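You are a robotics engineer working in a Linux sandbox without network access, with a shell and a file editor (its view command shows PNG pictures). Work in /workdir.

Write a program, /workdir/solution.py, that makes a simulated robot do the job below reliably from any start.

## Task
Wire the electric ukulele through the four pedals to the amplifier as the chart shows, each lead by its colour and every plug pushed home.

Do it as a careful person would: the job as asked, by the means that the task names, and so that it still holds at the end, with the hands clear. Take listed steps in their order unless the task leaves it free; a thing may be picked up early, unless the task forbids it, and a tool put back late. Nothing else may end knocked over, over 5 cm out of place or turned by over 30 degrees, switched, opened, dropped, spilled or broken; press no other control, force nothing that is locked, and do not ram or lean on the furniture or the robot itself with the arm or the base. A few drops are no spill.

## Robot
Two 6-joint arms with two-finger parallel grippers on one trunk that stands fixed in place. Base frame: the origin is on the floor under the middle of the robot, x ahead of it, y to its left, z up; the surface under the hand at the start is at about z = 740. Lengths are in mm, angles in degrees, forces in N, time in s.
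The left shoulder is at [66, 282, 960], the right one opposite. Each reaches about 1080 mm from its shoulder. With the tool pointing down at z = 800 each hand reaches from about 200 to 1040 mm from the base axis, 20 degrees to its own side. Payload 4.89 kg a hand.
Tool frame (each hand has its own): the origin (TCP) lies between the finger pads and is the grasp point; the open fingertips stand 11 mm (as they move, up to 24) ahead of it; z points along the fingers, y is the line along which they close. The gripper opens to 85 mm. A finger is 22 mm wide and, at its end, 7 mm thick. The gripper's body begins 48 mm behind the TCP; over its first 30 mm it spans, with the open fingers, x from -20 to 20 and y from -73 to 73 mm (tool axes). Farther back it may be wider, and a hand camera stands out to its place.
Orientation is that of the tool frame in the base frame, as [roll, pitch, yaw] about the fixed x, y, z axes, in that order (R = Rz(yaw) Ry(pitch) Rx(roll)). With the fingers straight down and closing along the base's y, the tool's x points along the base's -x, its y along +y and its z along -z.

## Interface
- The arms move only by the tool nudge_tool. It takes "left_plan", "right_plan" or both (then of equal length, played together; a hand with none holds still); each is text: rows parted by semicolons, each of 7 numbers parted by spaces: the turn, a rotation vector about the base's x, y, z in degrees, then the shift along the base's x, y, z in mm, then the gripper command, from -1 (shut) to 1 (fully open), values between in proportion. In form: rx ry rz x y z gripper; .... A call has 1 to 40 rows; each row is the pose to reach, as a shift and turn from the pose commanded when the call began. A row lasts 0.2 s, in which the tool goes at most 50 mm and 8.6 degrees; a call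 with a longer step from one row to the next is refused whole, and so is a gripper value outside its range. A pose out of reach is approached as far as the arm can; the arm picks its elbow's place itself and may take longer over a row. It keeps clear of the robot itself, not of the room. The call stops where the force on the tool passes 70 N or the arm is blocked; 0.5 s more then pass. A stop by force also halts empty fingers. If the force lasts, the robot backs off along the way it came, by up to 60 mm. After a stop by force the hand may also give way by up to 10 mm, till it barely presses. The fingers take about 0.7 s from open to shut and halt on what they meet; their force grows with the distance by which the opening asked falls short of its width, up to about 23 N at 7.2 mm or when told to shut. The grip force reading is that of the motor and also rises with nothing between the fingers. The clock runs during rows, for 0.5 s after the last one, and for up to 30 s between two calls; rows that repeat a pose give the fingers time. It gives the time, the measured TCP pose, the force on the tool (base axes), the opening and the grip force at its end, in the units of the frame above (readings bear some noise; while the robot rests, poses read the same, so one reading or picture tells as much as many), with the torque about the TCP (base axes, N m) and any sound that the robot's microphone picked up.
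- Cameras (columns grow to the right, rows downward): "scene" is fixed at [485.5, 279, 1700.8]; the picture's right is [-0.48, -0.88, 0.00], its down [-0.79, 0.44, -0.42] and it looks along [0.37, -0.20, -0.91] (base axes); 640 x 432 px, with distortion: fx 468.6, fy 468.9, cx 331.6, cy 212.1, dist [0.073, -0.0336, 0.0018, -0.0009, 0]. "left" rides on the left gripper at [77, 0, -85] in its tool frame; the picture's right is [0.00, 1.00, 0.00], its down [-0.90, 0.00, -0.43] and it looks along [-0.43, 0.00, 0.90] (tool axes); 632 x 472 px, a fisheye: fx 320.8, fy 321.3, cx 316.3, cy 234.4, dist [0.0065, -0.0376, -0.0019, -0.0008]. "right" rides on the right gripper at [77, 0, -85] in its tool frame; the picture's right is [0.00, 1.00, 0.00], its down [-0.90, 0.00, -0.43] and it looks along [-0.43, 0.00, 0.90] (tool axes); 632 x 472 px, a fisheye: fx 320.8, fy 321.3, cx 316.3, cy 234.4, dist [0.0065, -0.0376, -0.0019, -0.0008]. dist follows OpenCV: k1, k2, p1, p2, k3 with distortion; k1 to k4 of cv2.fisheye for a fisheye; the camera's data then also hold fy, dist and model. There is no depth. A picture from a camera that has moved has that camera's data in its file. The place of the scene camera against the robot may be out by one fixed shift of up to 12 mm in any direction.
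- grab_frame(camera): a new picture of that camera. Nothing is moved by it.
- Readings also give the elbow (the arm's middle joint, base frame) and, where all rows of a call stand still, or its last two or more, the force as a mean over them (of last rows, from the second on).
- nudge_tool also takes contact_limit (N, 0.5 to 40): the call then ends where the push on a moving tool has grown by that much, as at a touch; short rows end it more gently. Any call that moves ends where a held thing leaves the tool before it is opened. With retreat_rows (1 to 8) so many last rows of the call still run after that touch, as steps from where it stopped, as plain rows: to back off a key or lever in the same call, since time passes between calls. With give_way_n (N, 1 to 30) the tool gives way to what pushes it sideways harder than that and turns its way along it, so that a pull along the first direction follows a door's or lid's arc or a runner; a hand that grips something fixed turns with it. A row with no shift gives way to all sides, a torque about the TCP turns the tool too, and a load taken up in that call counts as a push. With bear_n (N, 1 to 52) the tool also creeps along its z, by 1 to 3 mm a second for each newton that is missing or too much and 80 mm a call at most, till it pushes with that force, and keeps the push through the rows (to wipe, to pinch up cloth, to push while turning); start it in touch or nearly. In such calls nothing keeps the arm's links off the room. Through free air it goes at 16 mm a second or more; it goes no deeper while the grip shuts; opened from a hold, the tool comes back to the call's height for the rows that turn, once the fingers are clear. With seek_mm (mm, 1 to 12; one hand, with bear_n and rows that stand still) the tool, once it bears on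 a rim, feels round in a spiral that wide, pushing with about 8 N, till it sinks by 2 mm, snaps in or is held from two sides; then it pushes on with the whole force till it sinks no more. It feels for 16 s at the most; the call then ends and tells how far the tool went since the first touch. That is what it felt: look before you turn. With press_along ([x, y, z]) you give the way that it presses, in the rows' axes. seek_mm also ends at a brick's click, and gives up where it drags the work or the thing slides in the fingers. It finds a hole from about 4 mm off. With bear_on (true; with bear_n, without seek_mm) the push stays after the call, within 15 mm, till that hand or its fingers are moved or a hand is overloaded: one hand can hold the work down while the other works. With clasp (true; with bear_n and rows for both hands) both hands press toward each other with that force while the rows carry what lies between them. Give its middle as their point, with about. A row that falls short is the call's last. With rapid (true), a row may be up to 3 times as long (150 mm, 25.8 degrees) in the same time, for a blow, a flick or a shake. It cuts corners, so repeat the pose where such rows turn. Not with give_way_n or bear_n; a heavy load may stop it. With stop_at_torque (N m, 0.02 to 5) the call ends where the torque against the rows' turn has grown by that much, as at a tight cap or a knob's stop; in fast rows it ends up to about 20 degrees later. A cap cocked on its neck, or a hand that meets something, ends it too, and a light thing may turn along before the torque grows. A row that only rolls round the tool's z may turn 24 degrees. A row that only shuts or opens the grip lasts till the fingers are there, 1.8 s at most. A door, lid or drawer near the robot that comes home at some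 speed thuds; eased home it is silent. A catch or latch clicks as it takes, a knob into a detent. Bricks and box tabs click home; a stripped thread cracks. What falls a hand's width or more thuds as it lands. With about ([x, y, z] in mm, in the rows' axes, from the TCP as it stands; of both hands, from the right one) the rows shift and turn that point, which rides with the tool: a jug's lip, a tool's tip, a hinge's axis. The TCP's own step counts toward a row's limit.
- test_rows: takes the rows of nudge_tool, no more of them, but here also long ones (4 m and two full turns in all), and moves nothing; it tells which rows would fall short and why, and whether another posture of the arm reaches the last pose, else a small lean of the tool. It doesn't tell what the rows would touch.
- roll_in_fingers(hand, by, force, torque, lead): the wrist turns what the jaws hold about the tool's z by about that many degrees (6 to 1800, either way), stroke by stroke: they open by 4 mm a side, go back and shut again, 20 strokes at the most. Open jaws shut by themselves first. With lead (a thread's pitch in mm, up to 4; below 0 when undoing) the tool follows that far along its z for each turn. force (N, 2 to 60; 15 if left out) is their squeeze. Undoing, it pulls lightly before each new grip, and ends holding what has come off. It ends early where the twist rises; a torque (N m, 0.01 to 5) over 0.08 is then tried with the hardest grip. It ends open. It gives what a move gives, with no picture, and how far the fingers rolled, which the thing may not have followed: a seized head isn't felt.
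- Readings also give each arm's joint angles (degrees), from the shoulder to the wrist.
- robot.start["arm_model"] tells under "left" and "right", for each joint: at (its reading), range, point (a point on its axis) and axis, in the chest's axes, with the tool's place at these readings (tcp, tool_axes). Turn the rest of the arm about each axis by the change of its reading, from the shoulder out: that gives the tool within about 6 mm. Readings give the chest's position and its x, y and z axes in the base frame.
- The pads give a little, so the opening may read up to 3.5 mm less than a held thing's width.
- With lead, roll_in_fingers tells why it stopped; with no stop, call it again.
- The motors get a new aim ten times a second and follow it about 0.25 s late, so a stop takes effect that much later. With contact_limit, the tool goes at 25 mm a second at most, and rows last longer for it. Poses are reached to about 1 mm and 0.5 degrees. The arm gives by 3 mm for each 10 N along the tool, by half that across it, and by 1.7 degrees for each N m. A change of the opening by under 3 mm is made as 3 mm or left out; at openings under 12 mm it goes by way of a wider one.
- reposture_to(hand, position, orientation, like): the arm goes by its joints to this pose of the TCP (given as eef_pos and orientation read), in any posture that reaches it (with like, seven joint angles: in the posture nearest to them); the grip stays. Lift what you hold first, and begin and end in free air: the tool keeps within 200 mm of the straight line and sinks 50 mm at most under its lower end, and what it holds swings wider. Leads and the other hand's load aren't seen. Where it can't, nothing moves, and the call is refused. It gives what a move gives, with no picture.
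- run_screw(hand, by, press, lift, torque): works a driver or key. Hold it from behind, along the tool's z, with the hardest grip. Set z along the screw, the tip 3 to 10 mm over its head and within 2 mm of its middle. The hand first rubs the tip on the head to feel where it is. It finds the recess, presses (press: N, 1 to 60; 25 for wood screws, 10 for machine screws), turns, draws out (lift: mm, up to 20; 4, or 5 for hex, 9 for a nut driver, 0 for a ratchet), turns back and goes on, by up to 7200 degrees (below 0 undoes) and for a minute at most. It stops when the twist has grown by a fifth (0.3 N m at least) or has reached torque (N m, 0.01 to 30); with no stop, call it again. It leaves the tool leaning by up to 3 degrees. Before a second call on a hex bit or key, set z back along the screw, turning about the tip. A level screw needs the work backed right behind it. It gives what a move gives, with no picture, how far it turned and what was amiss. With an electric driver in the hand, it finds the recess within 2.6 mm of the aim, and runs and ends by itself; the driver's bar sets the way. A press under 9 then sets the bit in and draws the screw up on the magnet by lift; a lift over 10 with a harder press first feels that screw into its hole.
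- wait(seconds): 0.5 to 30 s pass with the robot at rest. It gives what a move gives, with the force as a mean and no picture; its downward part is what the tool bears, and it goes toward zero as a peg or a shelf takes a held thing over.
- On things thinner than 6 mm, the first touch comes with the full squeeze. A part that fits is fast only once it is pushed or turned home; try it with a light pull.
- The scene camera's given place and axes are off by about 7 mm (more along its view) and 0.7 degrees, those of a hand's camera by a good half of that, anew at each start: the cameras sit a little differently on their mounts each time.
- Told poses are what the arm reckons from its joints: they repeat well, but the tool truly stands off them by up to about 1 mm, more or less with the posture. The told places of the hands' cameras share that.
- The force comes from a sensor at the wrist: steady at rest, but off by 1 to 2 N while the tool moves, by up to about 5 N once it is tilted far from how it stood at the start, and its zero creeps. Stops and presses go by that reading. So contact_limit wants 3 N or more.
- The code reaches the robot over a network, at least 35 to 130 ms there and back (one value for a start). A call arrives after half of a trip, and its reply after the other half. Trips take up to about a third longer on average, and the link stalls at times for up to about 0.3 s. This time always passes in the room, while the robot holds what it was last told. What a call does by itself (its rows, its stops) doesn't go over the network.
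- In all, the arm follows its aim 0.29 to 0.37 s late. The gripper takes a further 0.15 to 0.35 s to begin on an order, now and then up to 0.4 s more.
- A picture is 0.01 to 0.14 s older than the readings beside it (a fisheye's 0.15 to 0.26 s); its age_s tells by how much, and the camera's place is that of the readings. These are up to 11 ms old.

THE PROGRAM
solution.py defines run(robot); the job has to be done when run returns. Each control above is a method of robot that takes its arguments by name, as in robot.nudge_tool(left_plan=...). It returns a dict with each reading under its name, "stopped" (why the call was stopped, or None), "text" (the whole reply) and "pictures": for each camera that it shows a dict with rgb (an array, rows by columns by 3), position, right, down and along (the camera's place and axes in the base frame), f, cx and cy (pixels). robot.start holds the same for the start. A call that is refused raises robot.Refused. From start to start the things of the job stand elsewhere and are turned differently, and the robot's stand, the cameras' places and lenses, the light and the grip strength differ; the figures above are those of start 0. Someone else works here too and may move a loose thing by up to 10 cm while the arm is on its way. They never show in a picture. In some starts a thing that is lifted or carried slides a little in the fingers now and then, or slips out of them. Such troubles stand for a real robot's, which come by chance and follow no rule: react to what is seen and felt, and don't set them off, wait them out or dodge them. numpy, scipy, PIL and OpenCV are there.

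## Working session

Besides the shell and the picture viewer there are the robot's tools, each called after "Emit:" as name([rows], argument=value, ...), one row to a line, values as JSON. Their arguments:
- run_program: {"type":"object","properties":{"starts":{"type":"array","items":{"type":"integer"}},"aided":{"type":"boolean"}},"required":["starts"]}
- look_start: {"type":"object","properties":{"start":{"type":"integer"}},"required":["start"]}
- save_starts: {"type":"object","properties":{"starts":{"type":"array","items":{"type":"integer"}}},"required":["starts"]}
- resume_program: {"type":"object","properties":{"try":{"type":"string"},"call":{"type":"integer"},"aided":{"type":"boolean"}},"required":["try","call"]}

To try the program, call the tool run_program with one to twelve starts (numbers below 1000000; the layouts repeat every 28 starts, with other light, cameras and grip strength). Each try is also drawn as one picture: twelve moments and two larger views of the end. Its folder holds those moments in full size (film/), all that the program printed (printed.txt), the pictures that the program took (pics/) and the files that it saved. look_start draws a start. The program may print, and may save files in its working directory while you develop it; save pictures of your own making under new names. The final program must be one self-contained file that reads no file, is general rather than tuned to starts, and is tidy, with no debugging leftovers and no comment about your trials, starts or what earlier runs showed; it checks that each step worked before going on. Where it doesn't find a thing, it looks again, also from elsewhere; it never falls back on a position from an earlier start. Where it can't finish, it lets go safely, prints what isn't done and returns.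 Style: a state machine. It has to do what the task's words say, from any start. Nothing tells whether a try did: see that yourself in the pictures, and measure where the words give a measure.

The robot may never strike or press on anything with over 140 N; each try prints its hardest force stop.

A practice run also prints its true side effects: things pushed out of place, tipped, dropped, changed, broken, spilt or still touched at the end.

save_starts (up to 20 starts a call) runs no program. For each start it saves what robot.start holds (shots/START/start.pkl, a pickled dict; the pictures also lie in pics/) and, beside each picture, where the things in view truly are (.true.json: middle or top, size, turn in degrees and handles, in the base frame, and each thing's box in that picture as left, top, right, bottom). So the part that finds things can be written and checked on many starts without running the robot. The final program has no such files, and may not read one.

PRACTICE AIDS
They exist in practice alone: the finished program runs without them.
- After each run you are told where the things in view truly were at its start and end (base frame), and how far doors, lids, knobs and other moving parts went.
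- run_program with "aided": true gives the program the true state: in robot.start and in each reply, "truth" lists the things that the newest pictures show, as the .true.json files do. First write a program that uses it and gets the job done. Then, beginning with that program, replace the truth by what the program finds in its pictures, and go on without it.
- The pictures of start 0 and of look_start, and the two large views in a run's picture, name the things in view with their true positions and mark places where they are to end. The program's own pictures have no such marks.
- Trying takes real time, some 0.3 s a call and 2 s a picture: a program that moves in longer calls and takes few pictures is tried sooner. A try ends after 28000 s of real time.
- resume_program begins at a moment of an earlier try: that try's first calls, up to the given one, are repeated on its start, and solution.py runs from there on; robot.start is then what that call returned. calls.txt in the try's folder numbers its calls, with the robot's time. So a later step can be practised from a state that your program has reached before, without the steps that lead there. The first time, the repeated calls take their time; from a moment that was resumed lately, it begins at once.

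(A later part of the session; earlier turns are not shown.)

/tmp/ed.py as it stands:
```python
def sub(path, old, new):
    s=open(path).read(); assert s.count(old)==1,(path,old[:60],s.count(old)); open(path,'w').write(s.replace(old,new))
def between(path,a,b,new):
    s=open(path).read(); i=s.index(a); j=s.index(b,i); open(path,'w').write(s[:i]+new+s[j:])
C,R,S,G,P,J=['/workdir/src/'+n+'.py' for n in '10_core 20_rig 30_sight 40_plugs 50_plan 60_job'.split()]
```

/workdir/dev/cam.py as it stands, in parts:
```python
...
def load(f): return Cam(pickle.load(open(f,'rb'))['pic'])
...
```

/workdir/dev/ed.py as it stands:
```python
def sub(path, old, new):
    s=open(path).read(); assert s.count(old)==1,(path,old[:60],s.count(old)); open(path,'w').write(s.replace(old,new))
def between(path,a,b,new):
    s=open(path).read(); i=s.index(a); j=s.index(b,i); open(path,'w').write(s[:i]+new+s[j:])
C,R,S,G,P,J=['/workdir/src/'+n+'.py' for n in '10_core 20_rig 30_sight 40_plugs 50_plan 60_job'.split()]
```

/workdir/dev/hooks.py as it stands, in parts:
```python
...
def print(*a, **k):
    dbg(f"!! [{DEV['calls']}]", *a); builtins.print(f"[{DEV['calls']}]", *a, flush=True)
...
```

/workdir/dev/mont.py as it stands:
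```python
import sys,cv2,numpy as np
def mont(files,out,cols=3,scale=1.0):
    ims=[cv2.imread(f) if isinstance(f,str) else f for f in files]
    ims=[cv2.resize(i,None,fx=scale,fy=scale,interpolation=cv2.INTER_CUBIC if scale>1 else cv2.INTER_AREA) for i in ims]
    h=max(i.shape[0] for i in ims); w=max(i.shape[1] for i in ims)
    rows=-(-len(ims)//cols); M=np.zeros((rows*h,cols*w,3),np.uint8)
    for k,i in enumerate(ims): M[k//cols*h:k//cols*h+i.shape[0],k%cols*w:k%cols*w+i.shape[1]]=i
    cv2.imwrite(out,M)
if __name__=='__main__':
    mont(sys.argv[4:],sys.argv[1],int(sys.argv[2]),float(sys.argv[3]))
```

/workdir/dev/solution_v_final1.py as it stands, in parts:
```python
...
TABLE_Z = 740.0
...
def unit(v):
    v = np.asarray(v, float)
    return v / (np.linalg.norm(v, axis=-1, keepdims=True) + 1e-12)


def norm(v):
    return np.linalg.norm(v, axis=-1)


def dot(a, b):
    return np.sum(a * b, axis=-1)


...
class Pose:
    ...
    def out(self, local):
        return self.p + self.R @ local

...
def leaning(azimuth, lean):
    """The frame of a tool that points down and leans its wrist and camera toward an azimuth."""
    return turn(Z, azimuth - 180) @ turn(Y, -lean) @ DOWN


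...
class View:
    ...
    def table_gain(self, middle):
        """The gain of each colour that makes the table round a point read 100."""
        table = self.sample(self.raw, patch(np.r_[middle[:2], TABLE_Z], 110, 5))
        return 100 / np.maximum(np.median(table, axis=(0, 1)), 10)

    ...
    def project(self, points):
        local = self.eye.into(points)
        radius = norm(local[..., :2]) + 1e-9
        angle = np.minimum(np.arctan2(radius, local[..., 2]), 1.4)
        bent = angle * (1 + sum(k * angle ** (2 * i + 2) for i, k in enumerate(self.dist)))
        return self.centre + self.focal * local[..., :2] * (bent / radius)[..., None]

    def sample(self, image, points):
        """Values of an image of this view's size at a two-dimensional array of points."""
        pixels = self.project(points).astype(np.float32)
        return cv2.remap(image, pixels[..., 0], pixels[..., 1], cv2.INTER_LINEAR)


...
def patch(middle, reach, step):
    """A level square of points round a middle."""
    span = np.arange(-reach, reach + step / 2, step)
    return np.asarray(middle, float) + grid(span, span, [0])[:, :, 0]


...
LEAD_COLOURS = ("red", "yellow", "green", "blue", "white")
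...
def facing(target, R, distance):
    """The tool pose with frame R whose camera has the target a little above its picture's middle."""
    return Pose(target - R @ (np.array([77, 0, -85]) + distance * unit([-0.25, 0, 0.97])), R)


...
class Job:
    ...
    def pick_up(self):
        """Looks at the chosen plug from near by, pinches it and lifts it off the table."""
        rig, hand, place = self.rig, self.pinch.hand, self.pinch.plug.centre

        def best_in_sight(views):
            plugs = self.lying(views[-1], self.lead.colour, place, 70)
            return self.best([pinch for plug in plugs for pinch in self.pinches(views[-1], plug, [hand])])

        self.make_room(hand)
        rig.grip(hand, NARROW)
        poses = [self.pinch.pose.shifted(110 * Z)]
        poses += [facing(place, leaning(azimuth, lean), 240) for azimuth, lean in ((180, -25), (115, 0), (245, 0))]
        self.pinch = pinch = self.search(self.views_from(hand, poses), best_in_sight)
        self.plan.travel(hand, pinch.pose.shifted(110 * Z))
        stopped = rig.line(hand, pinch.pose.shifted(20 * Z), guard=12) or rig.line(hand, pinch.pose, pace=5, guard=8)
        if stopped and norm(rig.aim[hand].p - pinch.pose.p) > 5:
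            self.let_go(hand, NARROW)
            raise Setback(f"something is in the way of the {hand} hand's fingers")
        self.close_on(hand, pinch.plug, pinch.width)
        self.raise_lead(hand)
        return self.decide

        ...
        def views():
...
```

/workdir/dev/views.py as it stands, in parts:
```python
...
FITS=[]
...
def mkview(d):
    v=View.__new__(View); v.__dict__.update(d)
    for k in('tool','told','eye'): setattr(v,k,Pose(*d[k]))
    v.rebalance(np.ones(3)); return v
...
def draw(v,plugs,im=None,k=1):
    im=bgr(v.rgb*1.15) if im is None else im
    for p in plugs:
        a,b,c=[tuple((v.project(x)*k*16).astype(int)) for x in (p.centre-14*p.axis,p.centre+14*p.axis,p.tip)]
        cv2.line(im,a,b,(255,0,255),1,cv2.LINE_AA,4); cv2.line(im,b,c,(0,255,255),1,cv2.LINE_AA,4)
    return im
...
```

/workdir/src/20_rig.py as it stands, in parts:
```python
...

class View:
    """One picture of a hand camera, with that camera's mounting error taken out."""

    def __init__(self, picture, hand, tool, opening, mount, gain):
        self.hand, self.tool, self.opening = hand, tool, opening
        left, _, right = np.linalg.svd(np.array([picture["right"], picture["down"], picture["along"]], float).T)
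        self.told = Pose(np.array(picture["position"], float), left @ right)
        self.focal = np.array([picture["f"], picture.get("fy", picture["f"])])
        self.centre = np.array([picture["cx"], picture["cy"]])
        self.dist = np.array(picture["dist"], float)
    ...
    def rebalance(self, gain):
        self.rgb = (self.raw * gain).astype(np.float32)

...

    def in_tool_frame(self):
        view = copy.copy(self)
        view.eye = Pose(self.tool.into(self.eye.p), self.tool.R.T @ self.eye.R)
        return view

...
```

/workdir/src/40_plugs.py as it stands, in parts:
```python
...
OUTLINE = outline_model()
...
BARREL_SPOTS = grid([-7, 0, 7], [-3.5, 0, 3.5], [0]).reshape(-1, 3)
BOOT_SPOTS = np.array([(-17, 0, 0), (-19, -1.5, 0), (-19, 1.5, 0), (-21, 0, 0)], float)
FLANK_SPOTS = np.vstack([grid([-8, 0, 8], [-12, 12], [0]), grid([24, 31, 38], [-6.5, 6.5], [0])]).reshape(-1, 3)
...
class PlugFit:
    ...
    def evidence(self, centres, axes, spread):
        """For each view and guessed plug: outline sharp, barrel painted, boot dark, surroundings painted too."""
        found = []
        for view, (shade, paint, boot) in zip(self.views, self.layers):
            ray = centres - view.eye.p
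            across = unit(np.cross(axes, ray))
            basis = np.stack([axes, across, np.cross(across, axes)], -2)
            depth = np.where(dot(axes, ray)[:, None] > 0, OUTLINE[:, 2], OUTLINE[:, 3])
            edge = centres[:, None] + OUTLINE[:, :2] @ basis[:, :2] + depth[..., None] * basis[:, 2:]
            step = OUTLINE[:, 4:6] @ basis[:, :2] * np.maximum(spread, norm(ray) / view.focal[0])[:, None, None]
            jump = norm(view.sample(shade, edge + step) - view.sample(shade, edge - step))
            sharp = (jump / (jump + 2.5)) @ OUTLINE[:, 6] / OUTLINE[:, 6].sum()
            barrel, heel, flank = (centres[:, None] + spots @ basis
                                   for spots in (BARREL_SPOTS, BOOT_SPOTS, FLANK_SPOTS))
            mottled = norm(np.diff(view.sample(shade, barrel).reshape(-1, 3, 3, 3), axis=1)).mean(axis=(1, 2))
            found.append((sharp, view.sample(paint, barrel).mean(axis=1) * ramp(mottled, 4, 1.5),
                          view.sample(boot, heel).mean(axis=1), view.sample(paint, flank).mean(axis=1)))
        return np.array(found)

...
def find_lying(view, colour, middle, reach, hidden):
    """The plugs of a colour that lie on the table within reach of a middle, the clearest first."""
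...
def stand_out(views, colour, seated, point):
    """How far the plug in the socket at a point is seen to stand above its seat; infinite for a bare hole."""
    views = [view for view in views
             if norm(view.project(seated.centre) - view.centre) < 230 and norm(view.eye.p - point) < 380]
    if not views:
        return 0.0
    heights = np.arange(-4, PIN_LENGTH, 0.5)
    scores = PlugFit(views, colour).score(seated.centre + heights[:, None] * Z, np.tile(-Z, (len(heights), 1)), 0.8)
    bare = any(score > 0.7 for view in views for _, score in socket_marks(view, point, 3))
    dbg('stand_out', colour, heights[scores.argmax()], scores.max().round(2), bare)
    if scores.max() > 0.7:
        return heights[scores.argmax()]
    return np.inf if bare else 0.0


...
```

View /tmp/a.png

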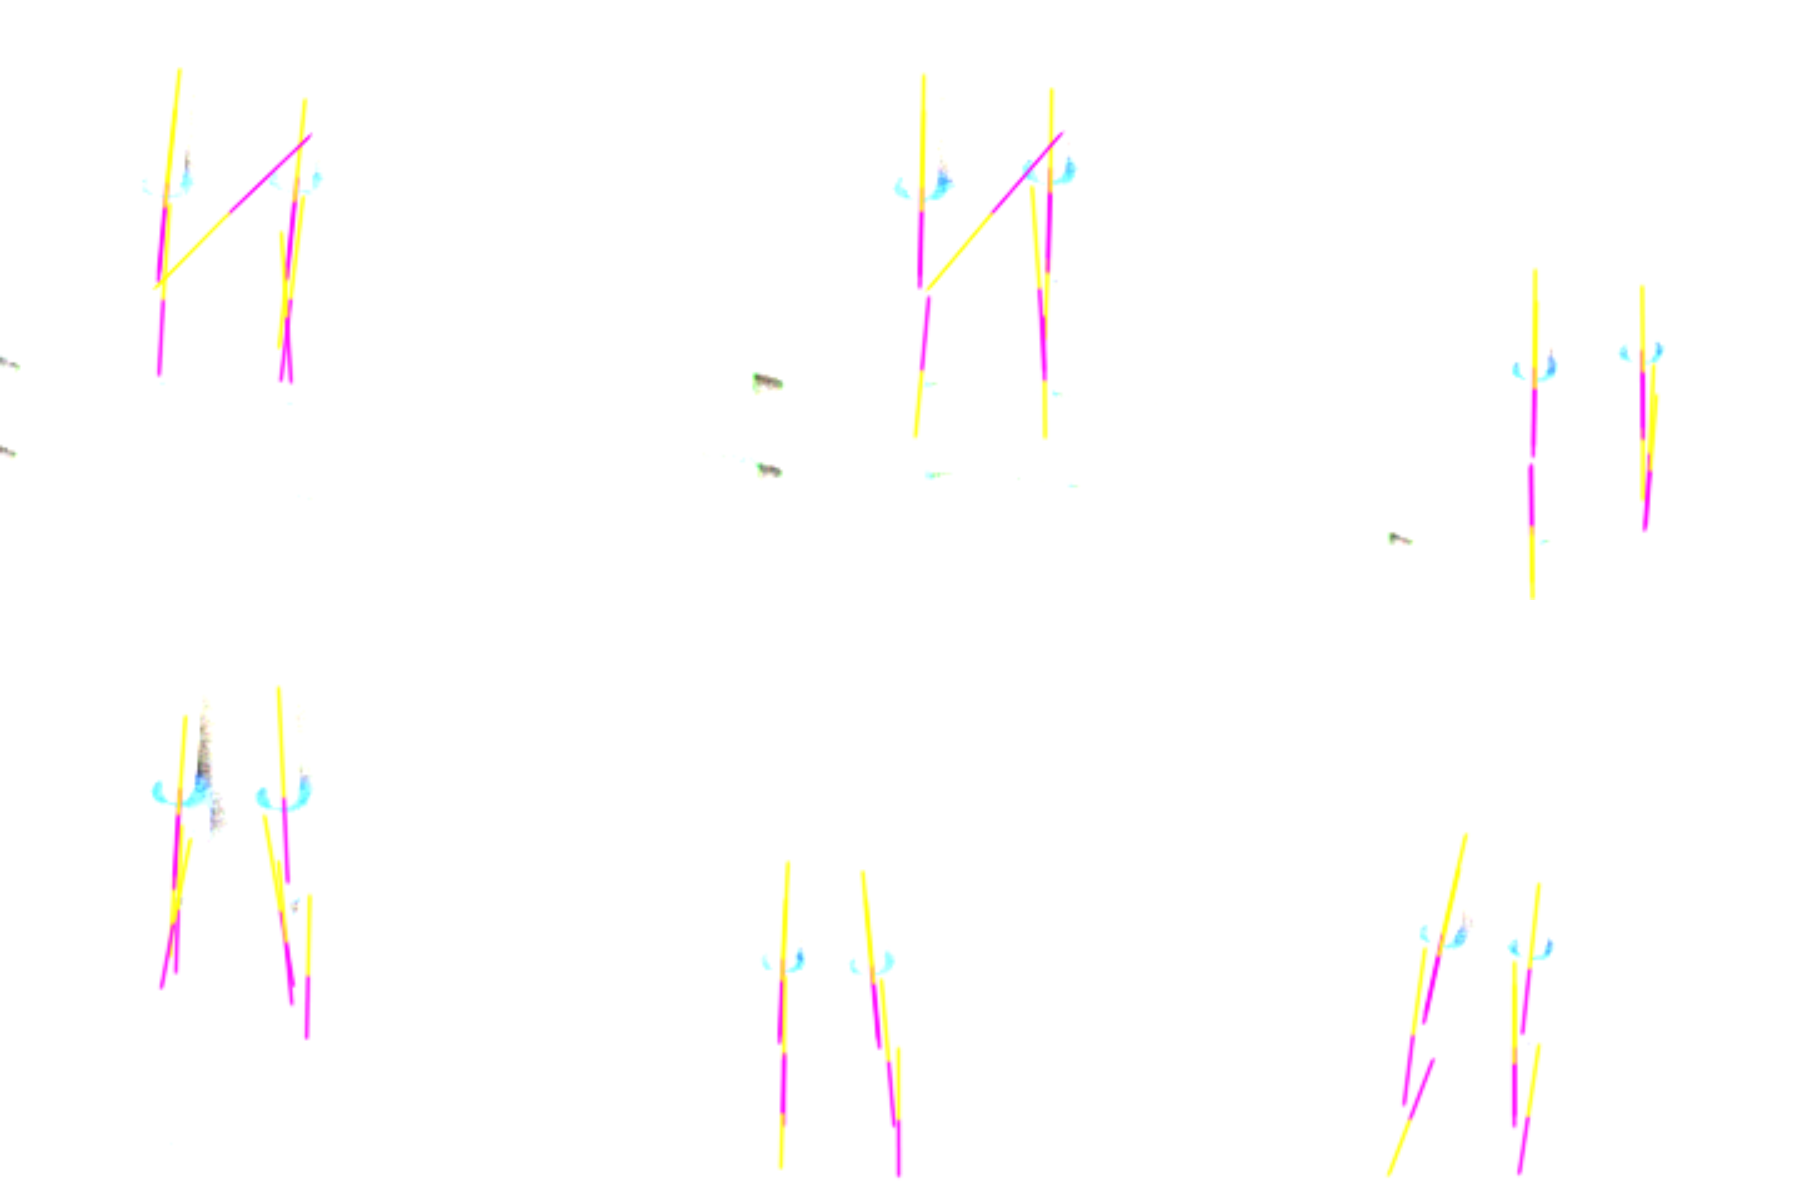

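```bash
cd /workdir && cat dev/inject2.py; cat dev/stub.py; grep -n "table_gain\|rebalance\|\.gain" src/*.py; cat > dev/gain.py <<'E'
import views,sys,os; from views import *
def new(v,middle):
    points = patch(np.r_[middle[:2], TABLE_Z], 110, 5)
    px=v.project(points)-v.centre
    seen=(norm(px)<225)&(px[...,1]<35)
    return 100/np.maximum(np.median(v.sample(v.raw,points)[seen],axis=0),10) if seen.sum()>20 else np.full(3,np.nan), seen.mean()
rows=[]
for f in sorted(glob.glob('/workdir/runs/02[0-7]*/v/*.pkl')):
    d=pickle.load(open(f,'rb'))
    if d['state'] not in('find','pick_up'): continue
    v=mkview(d)
    old=v.table_gain([857,np.clip(v.eye.p[1],-150,150)])
    aim=v.eye.p+v.eye.R[:,2]*(747-v.eye.p[2])/v.eye.R[2,2]
    y=v.eye.p[1] if d['state']=='find' else aim[1]
    n,s=new(v,[857,np.clip(y,-150,150)])
    rows.append((d['state'],f[14:-4],old.mean()/d['gain'].mean(),n.mean()/d['gain'].mean(),s))
for st in('find','pick_up'):
    r=np.array([x[2:] for x in rows if x[0]==st]); print(st,len(r)); print(np.nanpercentile(np.c_[r,r[:,0]/r[:,1]],[0,1,5,50,95,99,100],axis=0).round(2))
for x in sorted(rows,key=lambda x:-abs(np.log(x[2]/x[3])))[:15]: print(x[:2],np.round(x[2:],2))
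E
dev/py gain.py
```

```text
SEEN = {}; RND = []
def AT(job, name):
    if not job.lead: return
    rig = job.rig
    if not RND:
        RND.append(np.random.default_rng(int(abs(rig.robot.start['left_eef_pos'][0] * 10 + rig.robot.start['right_eef_pos'][1] * 1000)))); r = RND[0]
        for l in job.leads:
            for s in l.sockets.values():
                if s.device in LOOSE:
                    d = heading(r.uniform(0, 360)) * r.uniform(60, 100); s.point = s.point + d
                    b = job.plan.solid[s.device]; b.pose = b.pose.shifted(d); dbg('INJECT moved', s.device, d.round())
        RND.append(dict(zip(LEAD_COLOURS, r.permutation(['last', 'aloft', 'pair', 'slide', 'slide']))))
    r = RND[0]; c = job.lead.colour; k = (c, name); SEEN[k] = n = SEEN.get(k, 0) + 1; ev = RND[1][c]
    def slip(h):
        dbg('INJECT slip', c, h, name, rig.aim[h].p.round()); rig.grip(h, 24); rig.wait(1); rig.grip(h, 0)
    if name == 'pick_up' and n == 1 and ev == 'slide':
        d = heading(r.uniform(0, 360)) * r.uniform(40, 100); p = job.pinch; dbg('INJECT lead moved', d.round())
        p.pose = p.pose.shifted(d); p.plug = Plug(p.plug.centre + d, p.plug.axis); p.spot = p.spot + d
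    if name == 'insert' and n == 2 and ev == 'last':
        slip([h for h in HANDS if job.held[h]][0]); return job.decide
    if name == 'take' and n == 1 and ev == 'aloft':
        h = [h for h in HANDS if job.held[h]][0]; slip(h); return job.decide
    if name == 'insert' and n == 1 and ev == 'pair':
        slip(HANDS[r.integers(2)]); return job.decide
    if name == 'insert' and n == 1 and ev == 'slide':
        for h in HANDS:
            p = job.held[h]; d = r.uniform(-6, 6, 3) * [1, 0, 1]; a = r.uniform(-12, 12); dbg('INJECT slide', h, d.round(1), round(a))
            job.held[h] = Plug(p.centre + d, turn(Y, a) @ p.axis)
_find_hanging, _find_lying = find_hanging, find_lying
def true_plugs(view, colour):
    return [t for t in view.truth or [] if t['name'] == colour + ' plug']
def find_hanging(views, colour, near):
    ts = [t for t in true_plugs(views[-1], colour) if t['centre'][2] < 1200]
    try: p = _find_hanging(views, colour, near)
    except Setback:
        dbg('   hanging MISSED', len(views), ts and (ts[0]['centre'], ts[0]['tilt'])); raise
    if ts: dbg('   true hanging', (ts[0]['centre'], ts[0]['tilt']), 'err', np.round(p.centre + 10 * p.axis - ts[0]['centre'], 1))
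    return p
def find_lying(view, colour, middle, reach, hidden):
    ps = _find_lying(view, colour, middle, reach, hidden)
    ts = [np.array(t['centre']) for t in true_plugs(view, colour)]
    if reach != 60: dbg('   lying err', [round(float(min([norm(p.centre + 10 * p.axis - t) for t in ts] or [-1])), 1) for p in ps], 'true', [t.tolist() for t in ts])
    return ps
src/20_rig.py:17:        self.rebalance(gain)
src/20_rig.py:23:    def rebalance(self, gain):
src/20_rig.py:26:    def table_gain(self, middle):
src/20_rig.py:64:        self.gain = {hand: np.ones(3) for hand in HANDS}
src/20_rig.py:79:        return View(picture, hand, self.measured(hand), self.opening(hand), self.mount[hand], self.gain[hand])
src/60_job.py:135:            rig.gain[hand] = view.table_gain([860, SIDE[hand] * 90])
src/60_job.py:136:            view.rebalance(rig.gain[hand])
src/60_job.py:284:        view.rebalance(view.table_gain([self.station[0] + 30, np.clip(view.eye.p[1], -150, 150)]))
find 233
[[0.72 0.72 0.89 1.  ]
 [0.74 0.73 0.91 1.  ]
 [0.78 0.78 0.91 1.  ]
 [1.03 1.02 1.   1.  ]
 [1.28 1.28 1.   1.05]
 [1.38 1.38 1.   1.05]
 [1.45 1.45 1.   1.06]]
pick_up 137
[[ 0.81  0.79  0.17  0.92]
 [ 0.83  0.83  0.18  0.94]
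 [ 0.88  0.86  0.35  0.98]
 [ 1.04  1.01  0.65  1.02]
 [ 1.33  1.23  0.81  1.09]
 [ 1.71  1.52  0.83  1.46]
 [13.23  1.57  0.83 12.6 ]]
('pick_up', '024_start32/v/0511') [13.23  1.05  0.51]
('pick_up', '024_start42/v/0181') [1.84 1.17 0.18]
('pick_up', '024_start42/v/0179') [1.33 1.06 0.17]
('pick_up', '024_start37/v/0351') [1.09 0.91 0.47]
('pick_up', '024_start42/v/0045') [1.36 1.17 0.38]
('pick_up', '023_start99/v/0110') [1.16 1.04 0.6 ]
('pick_up', '023_start56/v/0299') [1.04 0.95 0.7 ]
('pick_up', '024_start35/v/0067') [1.2  1.1  0.79]
('pick_up', '021_start2/v/0535') [1.44 1.57 0.33]
('pick_up', '027_start133/v/0110') [1.16 1.07 0.78]
('pick_up', '024_start42/v/0428') [1.07 0.99 0.68]
('pick_up', '023_start90/v/0309') [0.93 0.86 0.38]
('pick_up', '024_start33/v/0134') [1.03 0.96 0.62]
('pick_up', '024_start53/v/0045') [1.19 1.1  0.56]
('pick_up', '024_start32/v/0527') [1.02 0.95 0.67]
```

```bash
cd /workdir && cat > /tmp/e.py <<'E'
from ed import *
between(R,'    def rebalance(self, gain):','    def in_tool_frame','''    def rebalance(self, gain):
        self.gain, self.rgb = gain, (self.raw * gain).astype(np.float32)

    def table_gain(self, middle):
        """The gain of each colour that makes the table round a point read 100, if enough of it is in sight."""
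        points = patch(np.r_[middle[:2], TABLE_Z], 110, 5)
        offsets = self.project(points) - self.centre
        table = self.sample(self.raw, points)[(norm(offsets) < SIGHT_RADIUS) & (offsets[..., 1] < FINGERS_ROW)]
        return 100 / np.maximum(np.median(table, axis=0), 10) if len(table) > 200 else self.gain

''')
sub(R,'''class View:
''','''SIGHT_RADIUS, FINGERS_ROW = 230, 35  # pixels from a picture's middle: to its edge, and down to the fingers


class View:
''')
sub(G,'- view.centre) < 230 and','- view.centre) < SIGHT_RADIUS and')
sub(J,'np.clip(view.eye.p[1], -150, 150)]))','np.clip(around[1], -150, 150)]))')
sub(J,'''        poses += [facing(place, leaning(azimuth, lean), 240) for azimuth, lean in ((180, -25), (115, 0), (245, 0))]
''','''        poses += [facing(place, leaning(azimuth, lean), 240)
                  for azimuth, lean in ((180, -25), (115, 0), (245, 0), (180, 20))]
''')
E
dev/py /tmp/e.py && sed -n 1,36p src/20_rig.py && dev/py t84.py | grep -v "^      " ; python3 - <<'E'
import glob,cv2,numpy as np,os
ims=[]
for d in sorted(glob.glob('/workdir/runs/031_*')):
    fs=sorted(glob.glob(d+'/pics/*.png'))
    fs=[f for f in fs if 125<=int(os.path.basename(f)[:3])<=230]
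    a=[f for f in fs if 'left' in f][:2]; b=[f for f in fs if 'right' in f][:1]; 
    c=[f for f in fs if 'left' in f and int(os.path.basename(f)[:3])>int(os.path.basename(b[0])[:3])][:1]
    for f in a[-1:]+b+c:
        im=cv2.resize(cv2.imread(f),(474,354))
        cv2.putText(im,d[-6:]+' '+os.path.basename(f)[:-4],(5,20),0,0.6,(0,255,255),2)
        ims.append(im)
cv2.imwrite('/tmp/a.png',np.hstack([np.vstack(ims[i:i+3]) for i in range(0,len(ims),3)]))
E
```

```text
# ----------------------------------------------------------------------------------------- cameras

SIGHT_RADIUS, FINGERS_ROW = 230, 35  # pixels from a picture's middle: to its edge, and down to the fingers


class View:
    """One picture of a hand camera, with that camera's mounting error taken out."""

    def __init__(self, picture, hand, tool, opening, mount, gain):
        self.hand, self.tool, self.opening = hand, tool, opening
        left, _, right = np.linalg.svd(np.array([picture["right"], picture["down"], picture["along"]], float).T)
        self.told = Pose(np.array(picture["position"], float), left @ right)
        self.focal = np.array([picture["f"], picture.get("fy", picture["f"])])
        self.centre = np.array([picture["cx"], picture["cy"]])
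        self.dist = np.array(picture["dist"], float)
        self.raw = np.asarray(picture["rgb"])
        self.remount(mount)
        self.rebalance(gain)

    def remount(self, mount):
        twist = Rotation.from_rotvec(mount[3:], degrees=True).as_matrix()
        self.eye = Pose(self.told.out(mount[:3]), self.told.R @ twist)

    def rebalance(self, gain):
        self.gain, self.rgb = gain, (self.raw * gain).astype(np.float32)

    def table_gain(self, middle):
        """The gain of each colour that makes the table round a point read 100, if enough of it is in sight."""
        points = patch(np.r_[middle[:2], TABLE_Z], 110, 5)
        offsets = self.project(points) - self.centre
        table = self.sample(self.raw, points)[(norm(offsets) < SIGHT_RADIUS) & (offsets[..., 1] < FINGERS_ROW)]
        return 100 / np.maximum(np.median(table, axis=0), 10) if len(table) > 200 else self.gain

    def in_tool_frame(self):
{'chart': (array([1175.,  -31.,  874.]), array([  1.5, 210. , 155. ]))} [827.40638261   0.         970.        ]
213_left [ 684.  130. 1025.]
    [916.5 -57.4 747.1] 94 7 [('left', 9, [913.0, -58.0, 742.0], -36), ('left', 4, [906.0, -26.0, 742.0], -24)]
    [947.  -52.6 747.2] 106 7 [('left', 9, [951.0, -52.0, 742.0], -36), ('left', 1, [946.0, -20.0, 742.0], -36)]
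217_right [ 684. -130. 1027.]
    [942.8 -49.7 747.8] 100 4 [('left', 4, [937.0, -18.0, 743.0], -36), ('left', 2, [945.0, -17.0, 743.0], -36)]
    [913.3 -57.9 747.2] 94 8 [('left', 8, [909.0, -58.0, 742.0], -36), ('left', 7, [911.0, -26.0, 742.0], -24)]
222_left [913.  69. 899.]
    [947.1 -55.3 747.6] 102 4 [('left', 1, [943.0, -56.0, 743.0], -36), ('left', -1, [948.0, -22.0, 743.0], -36)]
233_left [899.  66. 899.]
    [916.8 -64.3 747.6] 96 7 [('left', 7, [913.0, -65.0, 743.0], -36), ('left', 6, [917.0, -64.0, 743.0], -36)]
    [947.1 -55.5 747.4] 102 4 [('left', 1, [943.0, -56.0, 742.0], -36), ('left', -1, [948.0, -23.0, 742.0], -36)]
244_left [895.  87. 921.]
    [916.8 -64.7 747.3] 96 7 [('left', 7, [917.0, -65.0, 742.0], -36), ('left', 7, [913.0, -65.0, 742.0], -36)]
    [947.2 -55.7 747.3] 102 4 [('left', -1, [948.0, -23.0, 742.0], -36), ('left', -3, [940.0, -24.0, 742.0], -36)]
420_left [ 684.  130. 1024.]
    [916.  -46.1 747.6] 103 11 [('left', 9, [912.0, -47.0, 743.0], -24), ('left', 6, [912.0, -47.0, 743.0], -36)]
    [942.1 -37.2 747.1] 107 9 [('left', 5, [946.0, -36.0, 742.0], -36), ('left', 5, [940.0, -4.0, 742.0], -24)]
424_right [ 684. -131. 1027.]
    [938.8 -38.1 747.2] 107 9 [('left', 5, [937.0, -5.0, 742.0], -24), ('left', 2, [937.0, -5.0, 742.0], -36)]
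    [912.4 -43.7 747.2] 96 9 [('left', 5, [901.0, -13.0, 742.0], -24), ('left', 2, [901.0, -13.0, 742.0], -36)]
438_left [ 684.  131. 1025.]
    [915.7 -43.  747.2] 97 9 [('left', -9, [912.0, -44.0, 742.0], -36), ('left', -13, [904.0, -12.0, 742.0], -24)]
    [942.5 -41.2 747.4] 112 9 [('left', 4, [938.0, -9.0, 742.0], -24), ('left', 1, [938.0, -9.0, 742.0], -36)]
```

View /tmp/a.png

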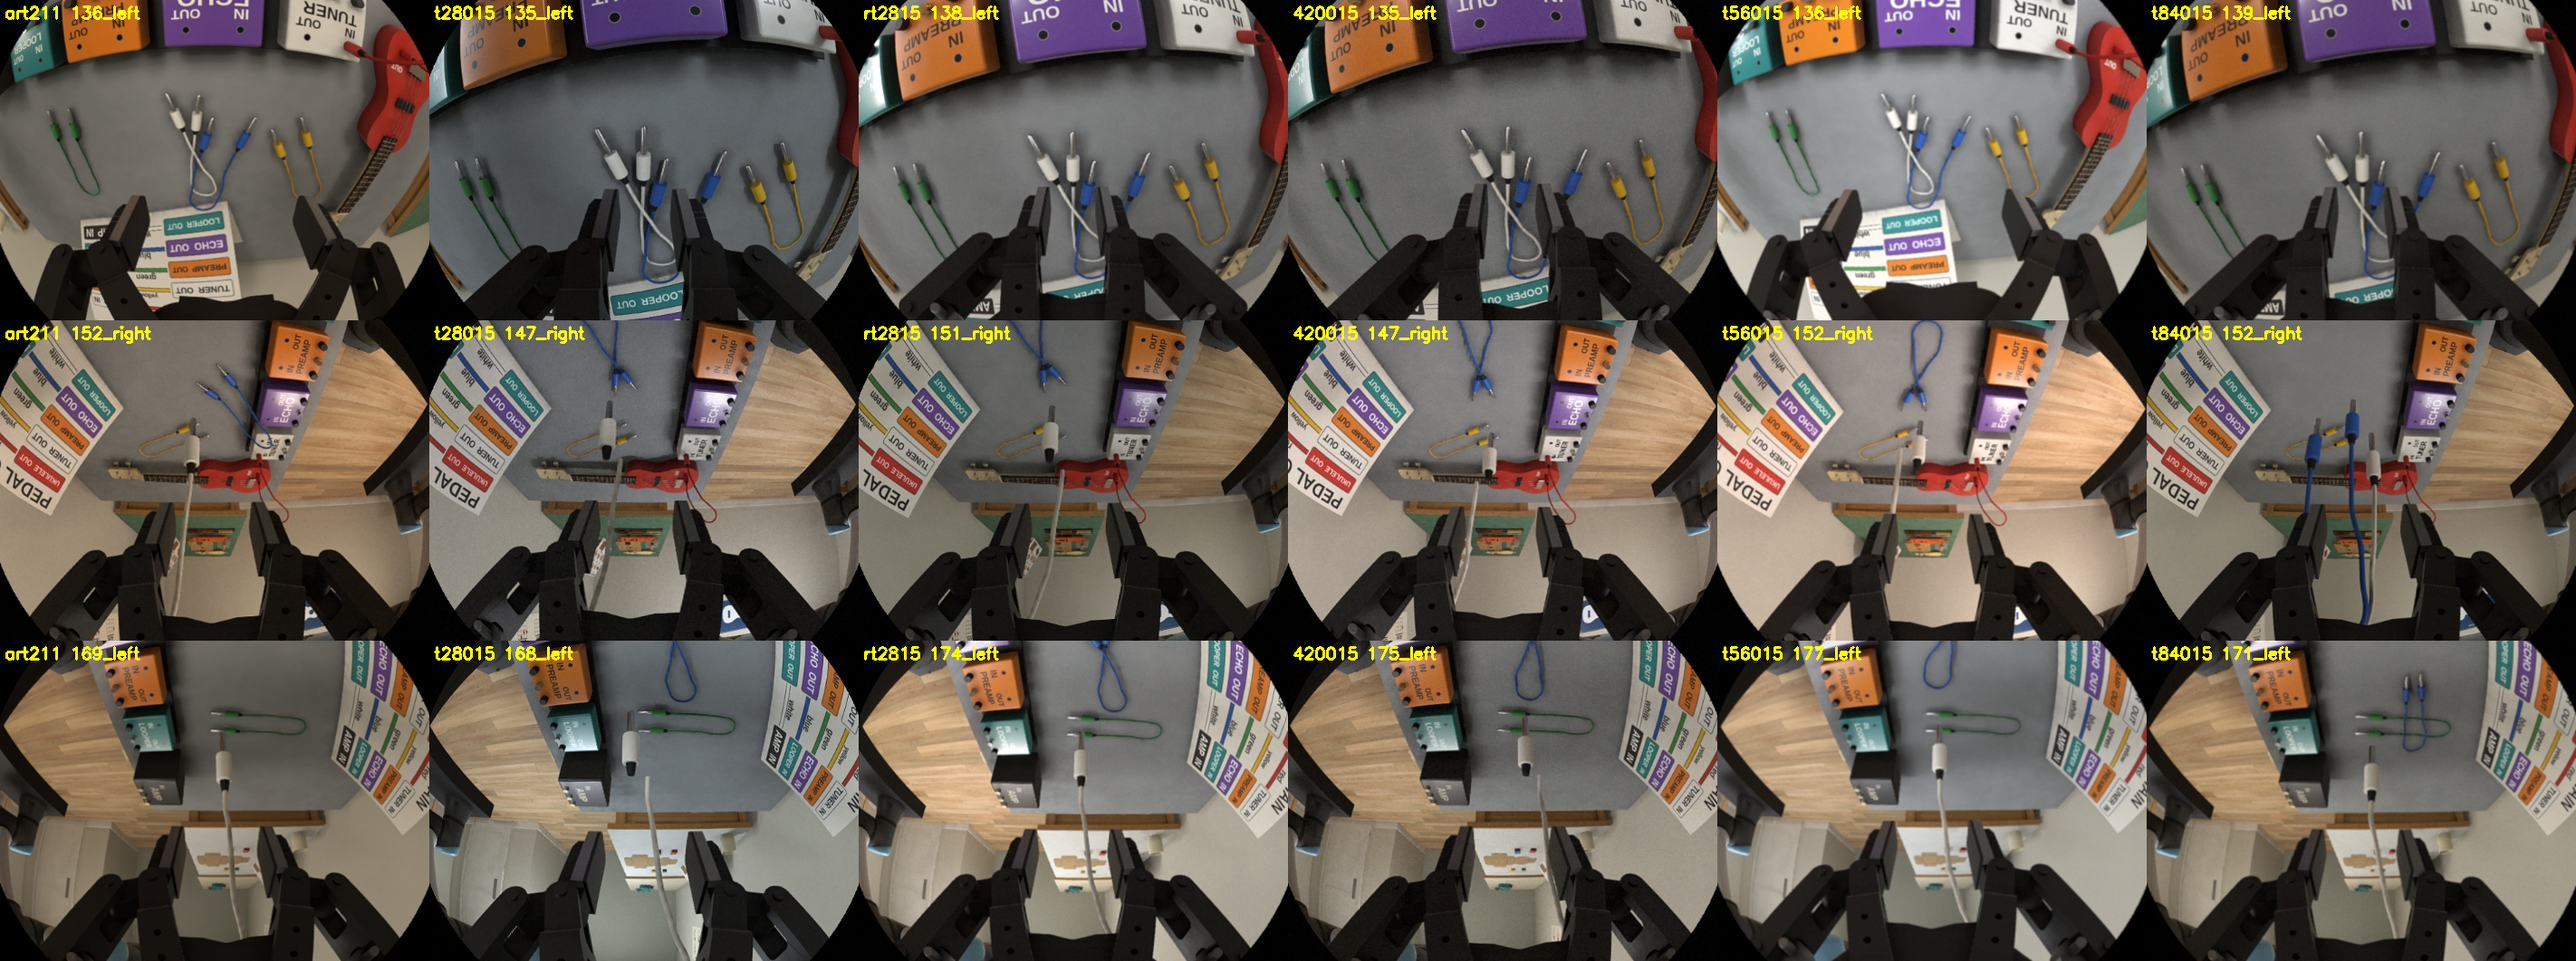

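```bash
cd /workdir && python3 - <<'E'
import glob,cv2,numpy as np,os
ims=[]
fs=sorted(glob.glob('/workdir/runs/031_start28015/pics/*.png'))
fs=[f for f in fs if 168<=int(os.path.basename(f)[:3])<=195][:10]
for f in fs:
    im=cv2.resize(cv2.imread(f)[100:420,200:440],None,fx=1.5,fy=1.5)
    cv2.putText(im,os.path.basename(f)[:-4],(5,20),0,0.6,(0,255,255),2)
    ims.append(im)
while len(ims)%5: ims.append(np.zeros_like(ims[0]))
cv2.imwrite('/tmp/a.png',np.vstack([np.hstack(ims[i:i+5]) for i in range(0,len(ims),5)]))
E
```

```text
(no output)
```

View /tmp/a.png

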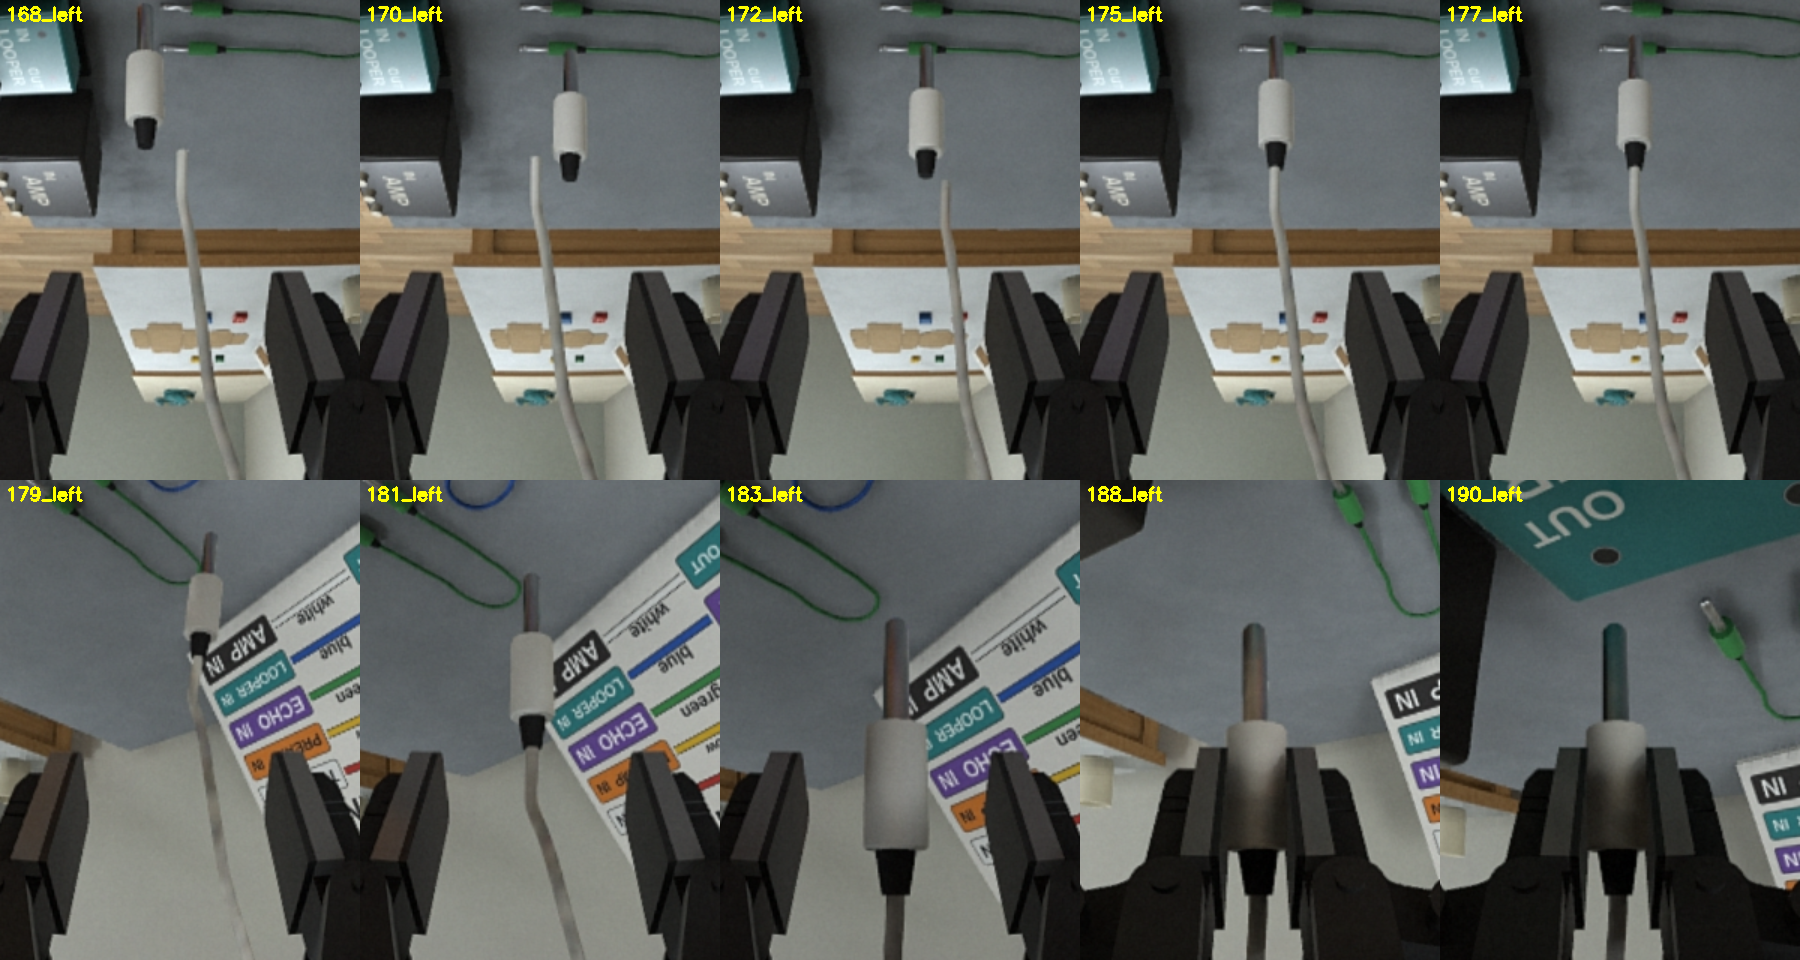

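```bash
cd /workdir && cat > dev/lyeval.py <<'E'
import views,sys,os; from views import *
from multiprocessing import Pool
def one(f):
    d=pickle.load(open(f,'rb'))
    if d['state'] not in('find','pick_up') or not d.get('truth'): return []
    v=mkview(d); v.rebalance(d['gain']); out=[]
    T=[t for t in d['truth'] if t['name'].endswith(' plug') and t['centre'][2]<753]
    for c in LEAD_COLOURS:
        ts=[np.array(t['centre'],float) for t in T if t['name']==c+' plug']
        if d['state']=='find': around,reach=np.array([847,v.eye.p[1]]),330
        else:
            if not ts: continue
            around,reach=min(ts,key=lambda t:norm(v.project(t)-v.centre)),70
            if norm(v.project(around)-v.centre)>130: continue
        v.rebalance(d['gain']); v.rebalance(v.table_gain([857,np.clip(around[1],-150,150)]))
        ps=find_lying(v,c,around,reach,lambda e,p:np.zeros(len(p),bool))
        for t in ts:
            o=v.project(t)-v.centre
            if np.abs(t[:2]-around[:2]).max()<reach-15 and norm(o)<220 and o[1]<30:
                e=[p.centre+10*p.axis-t for p in ps]; i=np.argmin(norm(np.array(e))) if e else None
                out.append((d['state'],'true',f,c,float(norm(e[i])) if e else 999,float(e[i]@ps[i].axis) if e else 0,float(unit(t-v.eye.p)@ps[i].axis) if e else 0))
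        for p in ps:
            if min([norm(p.centre+10*p.axis-t) for t in ts] or [999])>10 and 760<p.centre[0]<1050 and ts: out.append((d['state'],'false',f,c,0,0,0))
    return out
if __name__=='__main__':
    fs=sorted(glob.glob('/workdir/runs/0[123]*/v/*.pkl')); fs=[f for f in fs if f[14:17]>='017' and (len(sys.argv)<3 or f[14:17]>=sys.argv[2])]
    with Pool(2) as P: R=sum(P.map(one,fs,8),[])
    pickle.dump(R,open('/tmp/ly_'+sys.argv[1]+'.pkl','wb'))
    for st in('find','pick_up'):
        t=np.array([r[4:] for r in R if r[:2]==(st,'true')]); ok=t[:,0]<10
        print(st,len(t),'found',ok.sum(),'err',np.percentile(t[ok,0],[50,90,99,100]).round(1),'along',np.percentile(t[ok,1],[0,1,10,50,90,99,100]).round(1),'false',sum(r[:2]==(st,'false') for r in R))
E
export OMP_NUM_THREADS=1; time dev/py lyeval.py old
```

```text
find 1041 found 891 err [1.4 4.5 6.5 9.6] along [-8.1 -5.4 -3.4 -0.3  1.1  2.6  3.6] false 16
pick_up 435 found 418 err [1.1 2.  4.4 5. ] along [-4.9 -3.3 -1.   0.   1.2  2.   2.7] false 12
real	7m57.072s
user	15m31.480s
sys	0m6.008s
```

```bash
cd /workdir && cat > /tmp/e.py <<'E'
from ed import *
sub(G,'''            depth = np.where(dot(axes, ray)[:, None] > 0, OUTLINE[:, 2], OUTLINE[:, 3])
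''','''            slant = dot(axes, unit(ray))[:, None]
            depth = np.where(slant > 0, OUTLINE[:, 2], OUTLINE[:, 3])
''')
sub(G,'''                                   for spots in (BARREL_SPOTS, BOOT_SPOTS, FLANK_SPOTS))
''','''                                   for spots in (BARREL_SPOTS, BOOT_SPOTS, FLANK_SPOTS))
            heel += (6 * np.minimum(slant, 0) * axes)[:, None]  # from the pin's side the barrel hides part of the boot
''')
E
dev/py /tmp/e.py; export OMP_NUM_THREADS=1; dev/py t84.py | grep -v "^      " | cut -c1-60 | sed -n 2,20p;  time dev/py lyeval.py new
```

```text
213_left [ 684.  130. 1025.]
    [916.4 -56.6 747.2] 96 8 [('left', 9, [912.0, -57.0, 742
    [946.3 -48.2 747.2] 102 5 [('left', 4, [940.0, -17.0, 74
217_right [ 684. -130. 1027.]
    [942.8 -49.7 747.8] 100 4 [('left', 4, [937.0, -18.0, 74
    [913.1 -57.9 747.4] 95 8 [('left', 8, [909.0, -58.0, 742
222_left [913.  69. 899.]
    [916.3 -58.3 748. ] 96 8 [('left', 7, [912.0, -59.0, 743
    [945.9 -49.7 747.5] 102 5 [('left', 0, [947.0, -17.0, 74
233_left [899.  66. 899.]
    [916.1 -58.4 748. ] 96 8 [('left', 7, [912.0, -59.0, 743
    [945.9 -50.4 747.1] 102 5 [('left', 1, [947.0, -17.0, 74
244_left [895.  87. 921.]
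    [945.8 -49.9 747.7] 102 5 [('left', 0, [947.0, -17.0, 74
    [916.7 -63.9 747.5] 96 7 [('left', 7, [913.0, -64.0, 742
420_left [ 684.  130. 1024.]
    [915.7 -41.9 747.2] 99 10 [('left', 5, [903.0, -12.0, 74
    [941.9 -36.8 747.1] 109 9 [('left', 5, [939.0, -4.0, 742
424_right [ 684. -131. 1027.]
find 1041 found 883 err [1.3 2.7 6.2 7.8] along [-5.2 -3.  -1.   0.3  1.7  3.   3.6] false 17
pick_up 435 found 419 err [1.1 2.  2.8 4.1] along [-3.6 -1.9 -0.7  0.2  1.4  2.2  2.7] false 13
real	8m5.570s
user	15m50.559s
sys	0m7.369s
```

```bash
cd /workdir && cat > dev/lymiss.py <<'E'
import views,sys,collections; from views import *
R=pickle.load(open('/tmp/ly_new.pkl','rb'))
M=[r for r in R if r[1]=='true' and r[4]>=10]
print(collections.Counter((r[0],r[3]) for r in M)); print(collections.Counter((r[0],r[3]) for r in R if r[1]=='false'))
st,kind=sys.argv[1:3]
M=[r for r in R if r[0]==st and (r[1]=='true' and r[4]>=10 if kind=='miss' else r[1]=='false')]
seen=set(); ims=[]
for r in M[::max(1,len(M)//40)]:
    if r[2:4] in seen: continue
    seen.add(r[2:4]); d=pickle.load(open(r[2],'rb')); v=mkview(d); v.rebalance(d['gain']); c=r[3]
    ts=[np.array(t['centre'],float) for t in d['truth'] if t['name']==c+' plug' and t['centre'][2]<753]
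    if st=='find': around,reach=np.array([847,v.eye.p[1]]),330
    else: around,reach=min(ts,key=lambda t:norm(v.project(t)-v.centre)),70
    v.rebalance(v.table_gain([857,np.clip(around[1],-150,150)])); views.FITS.clear()
    ps=find_lying(v,c,around,reach,lambda e,p:np.zeros(len(p),bool))
    if kind=='miss': t=max(ts,key=lambda t:min([norm(p.centre+10*p.axis-t) for p in ps] or [999-norm(v.project(t)-v.centre)]))
    else: t=max(ps,key=lambda p:min(norm(p.centre+10*p.axis-t) for t in ts)).centre
    q=min(views.FITS,key=lambda x:norm(x[0].centre+10*x[0].axis-t)) if views.FITS else None
    im=cv2.copyMakeBorder(draw(v,ps),60,60,60,60,0); x,y=np.clip(v.project(t).astype(int)+60,60,[690,530])
    im=cv2.resize(im[y-50:y+50,x-50:x+50],None,fx=2.6,fy=2.6,interpolation=cv2.INTER_CUBIC)
    cv2.putText(im,r[2][14:-4].replace('_start',' ').replace('/v/',' ')+' '+c,(2,14),0,0.5,(0,255,255),1)
    if q: cv2.putText(im,f'{norm(q[0].centre+10*q[0].axis-t):.0f} '+' '.join(f'{a:.2f}' for a in q[1]),(2,254),0,0.5,(0,255,255),1)
    ims.append(im)
mont(ims[:40],sys.argv[3],8,1.0)
E
dev/py lymiss.py find miss /tmp/a.png; dev/py lymiss.py pick_up miss /tmp/b.png >/dev/null;  dev/py lymiss.py pick_up false /tmp/c.png > /dev/null; python3 -c "
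import cv2,numpy as np
b,c=cv2.imread('/tmp/b.png'),cv2.imread('/tmp/c.png'); cv2.imwrite('/tmp/b.png',np.vstack([b,c]))"
```

```text
Counter({('find', 'white'): 123, ('find', 'blue'): 15, ('find', 'green'): 12, ('find', 'yellow'): 8, ('pick_up', 'white'): 6, ('pick_up', 'blue'): 5, ('pick_up', 'yellow'): 4, ('pick_up', 'green'): 1})
Counter({('find', 'yellow'): 10, ('find', 'white'): 7, ('pick_up', 'yellow'): 7, ('pick_up', 'white'): 4, ('pick_up', 'blue'): 2})
```

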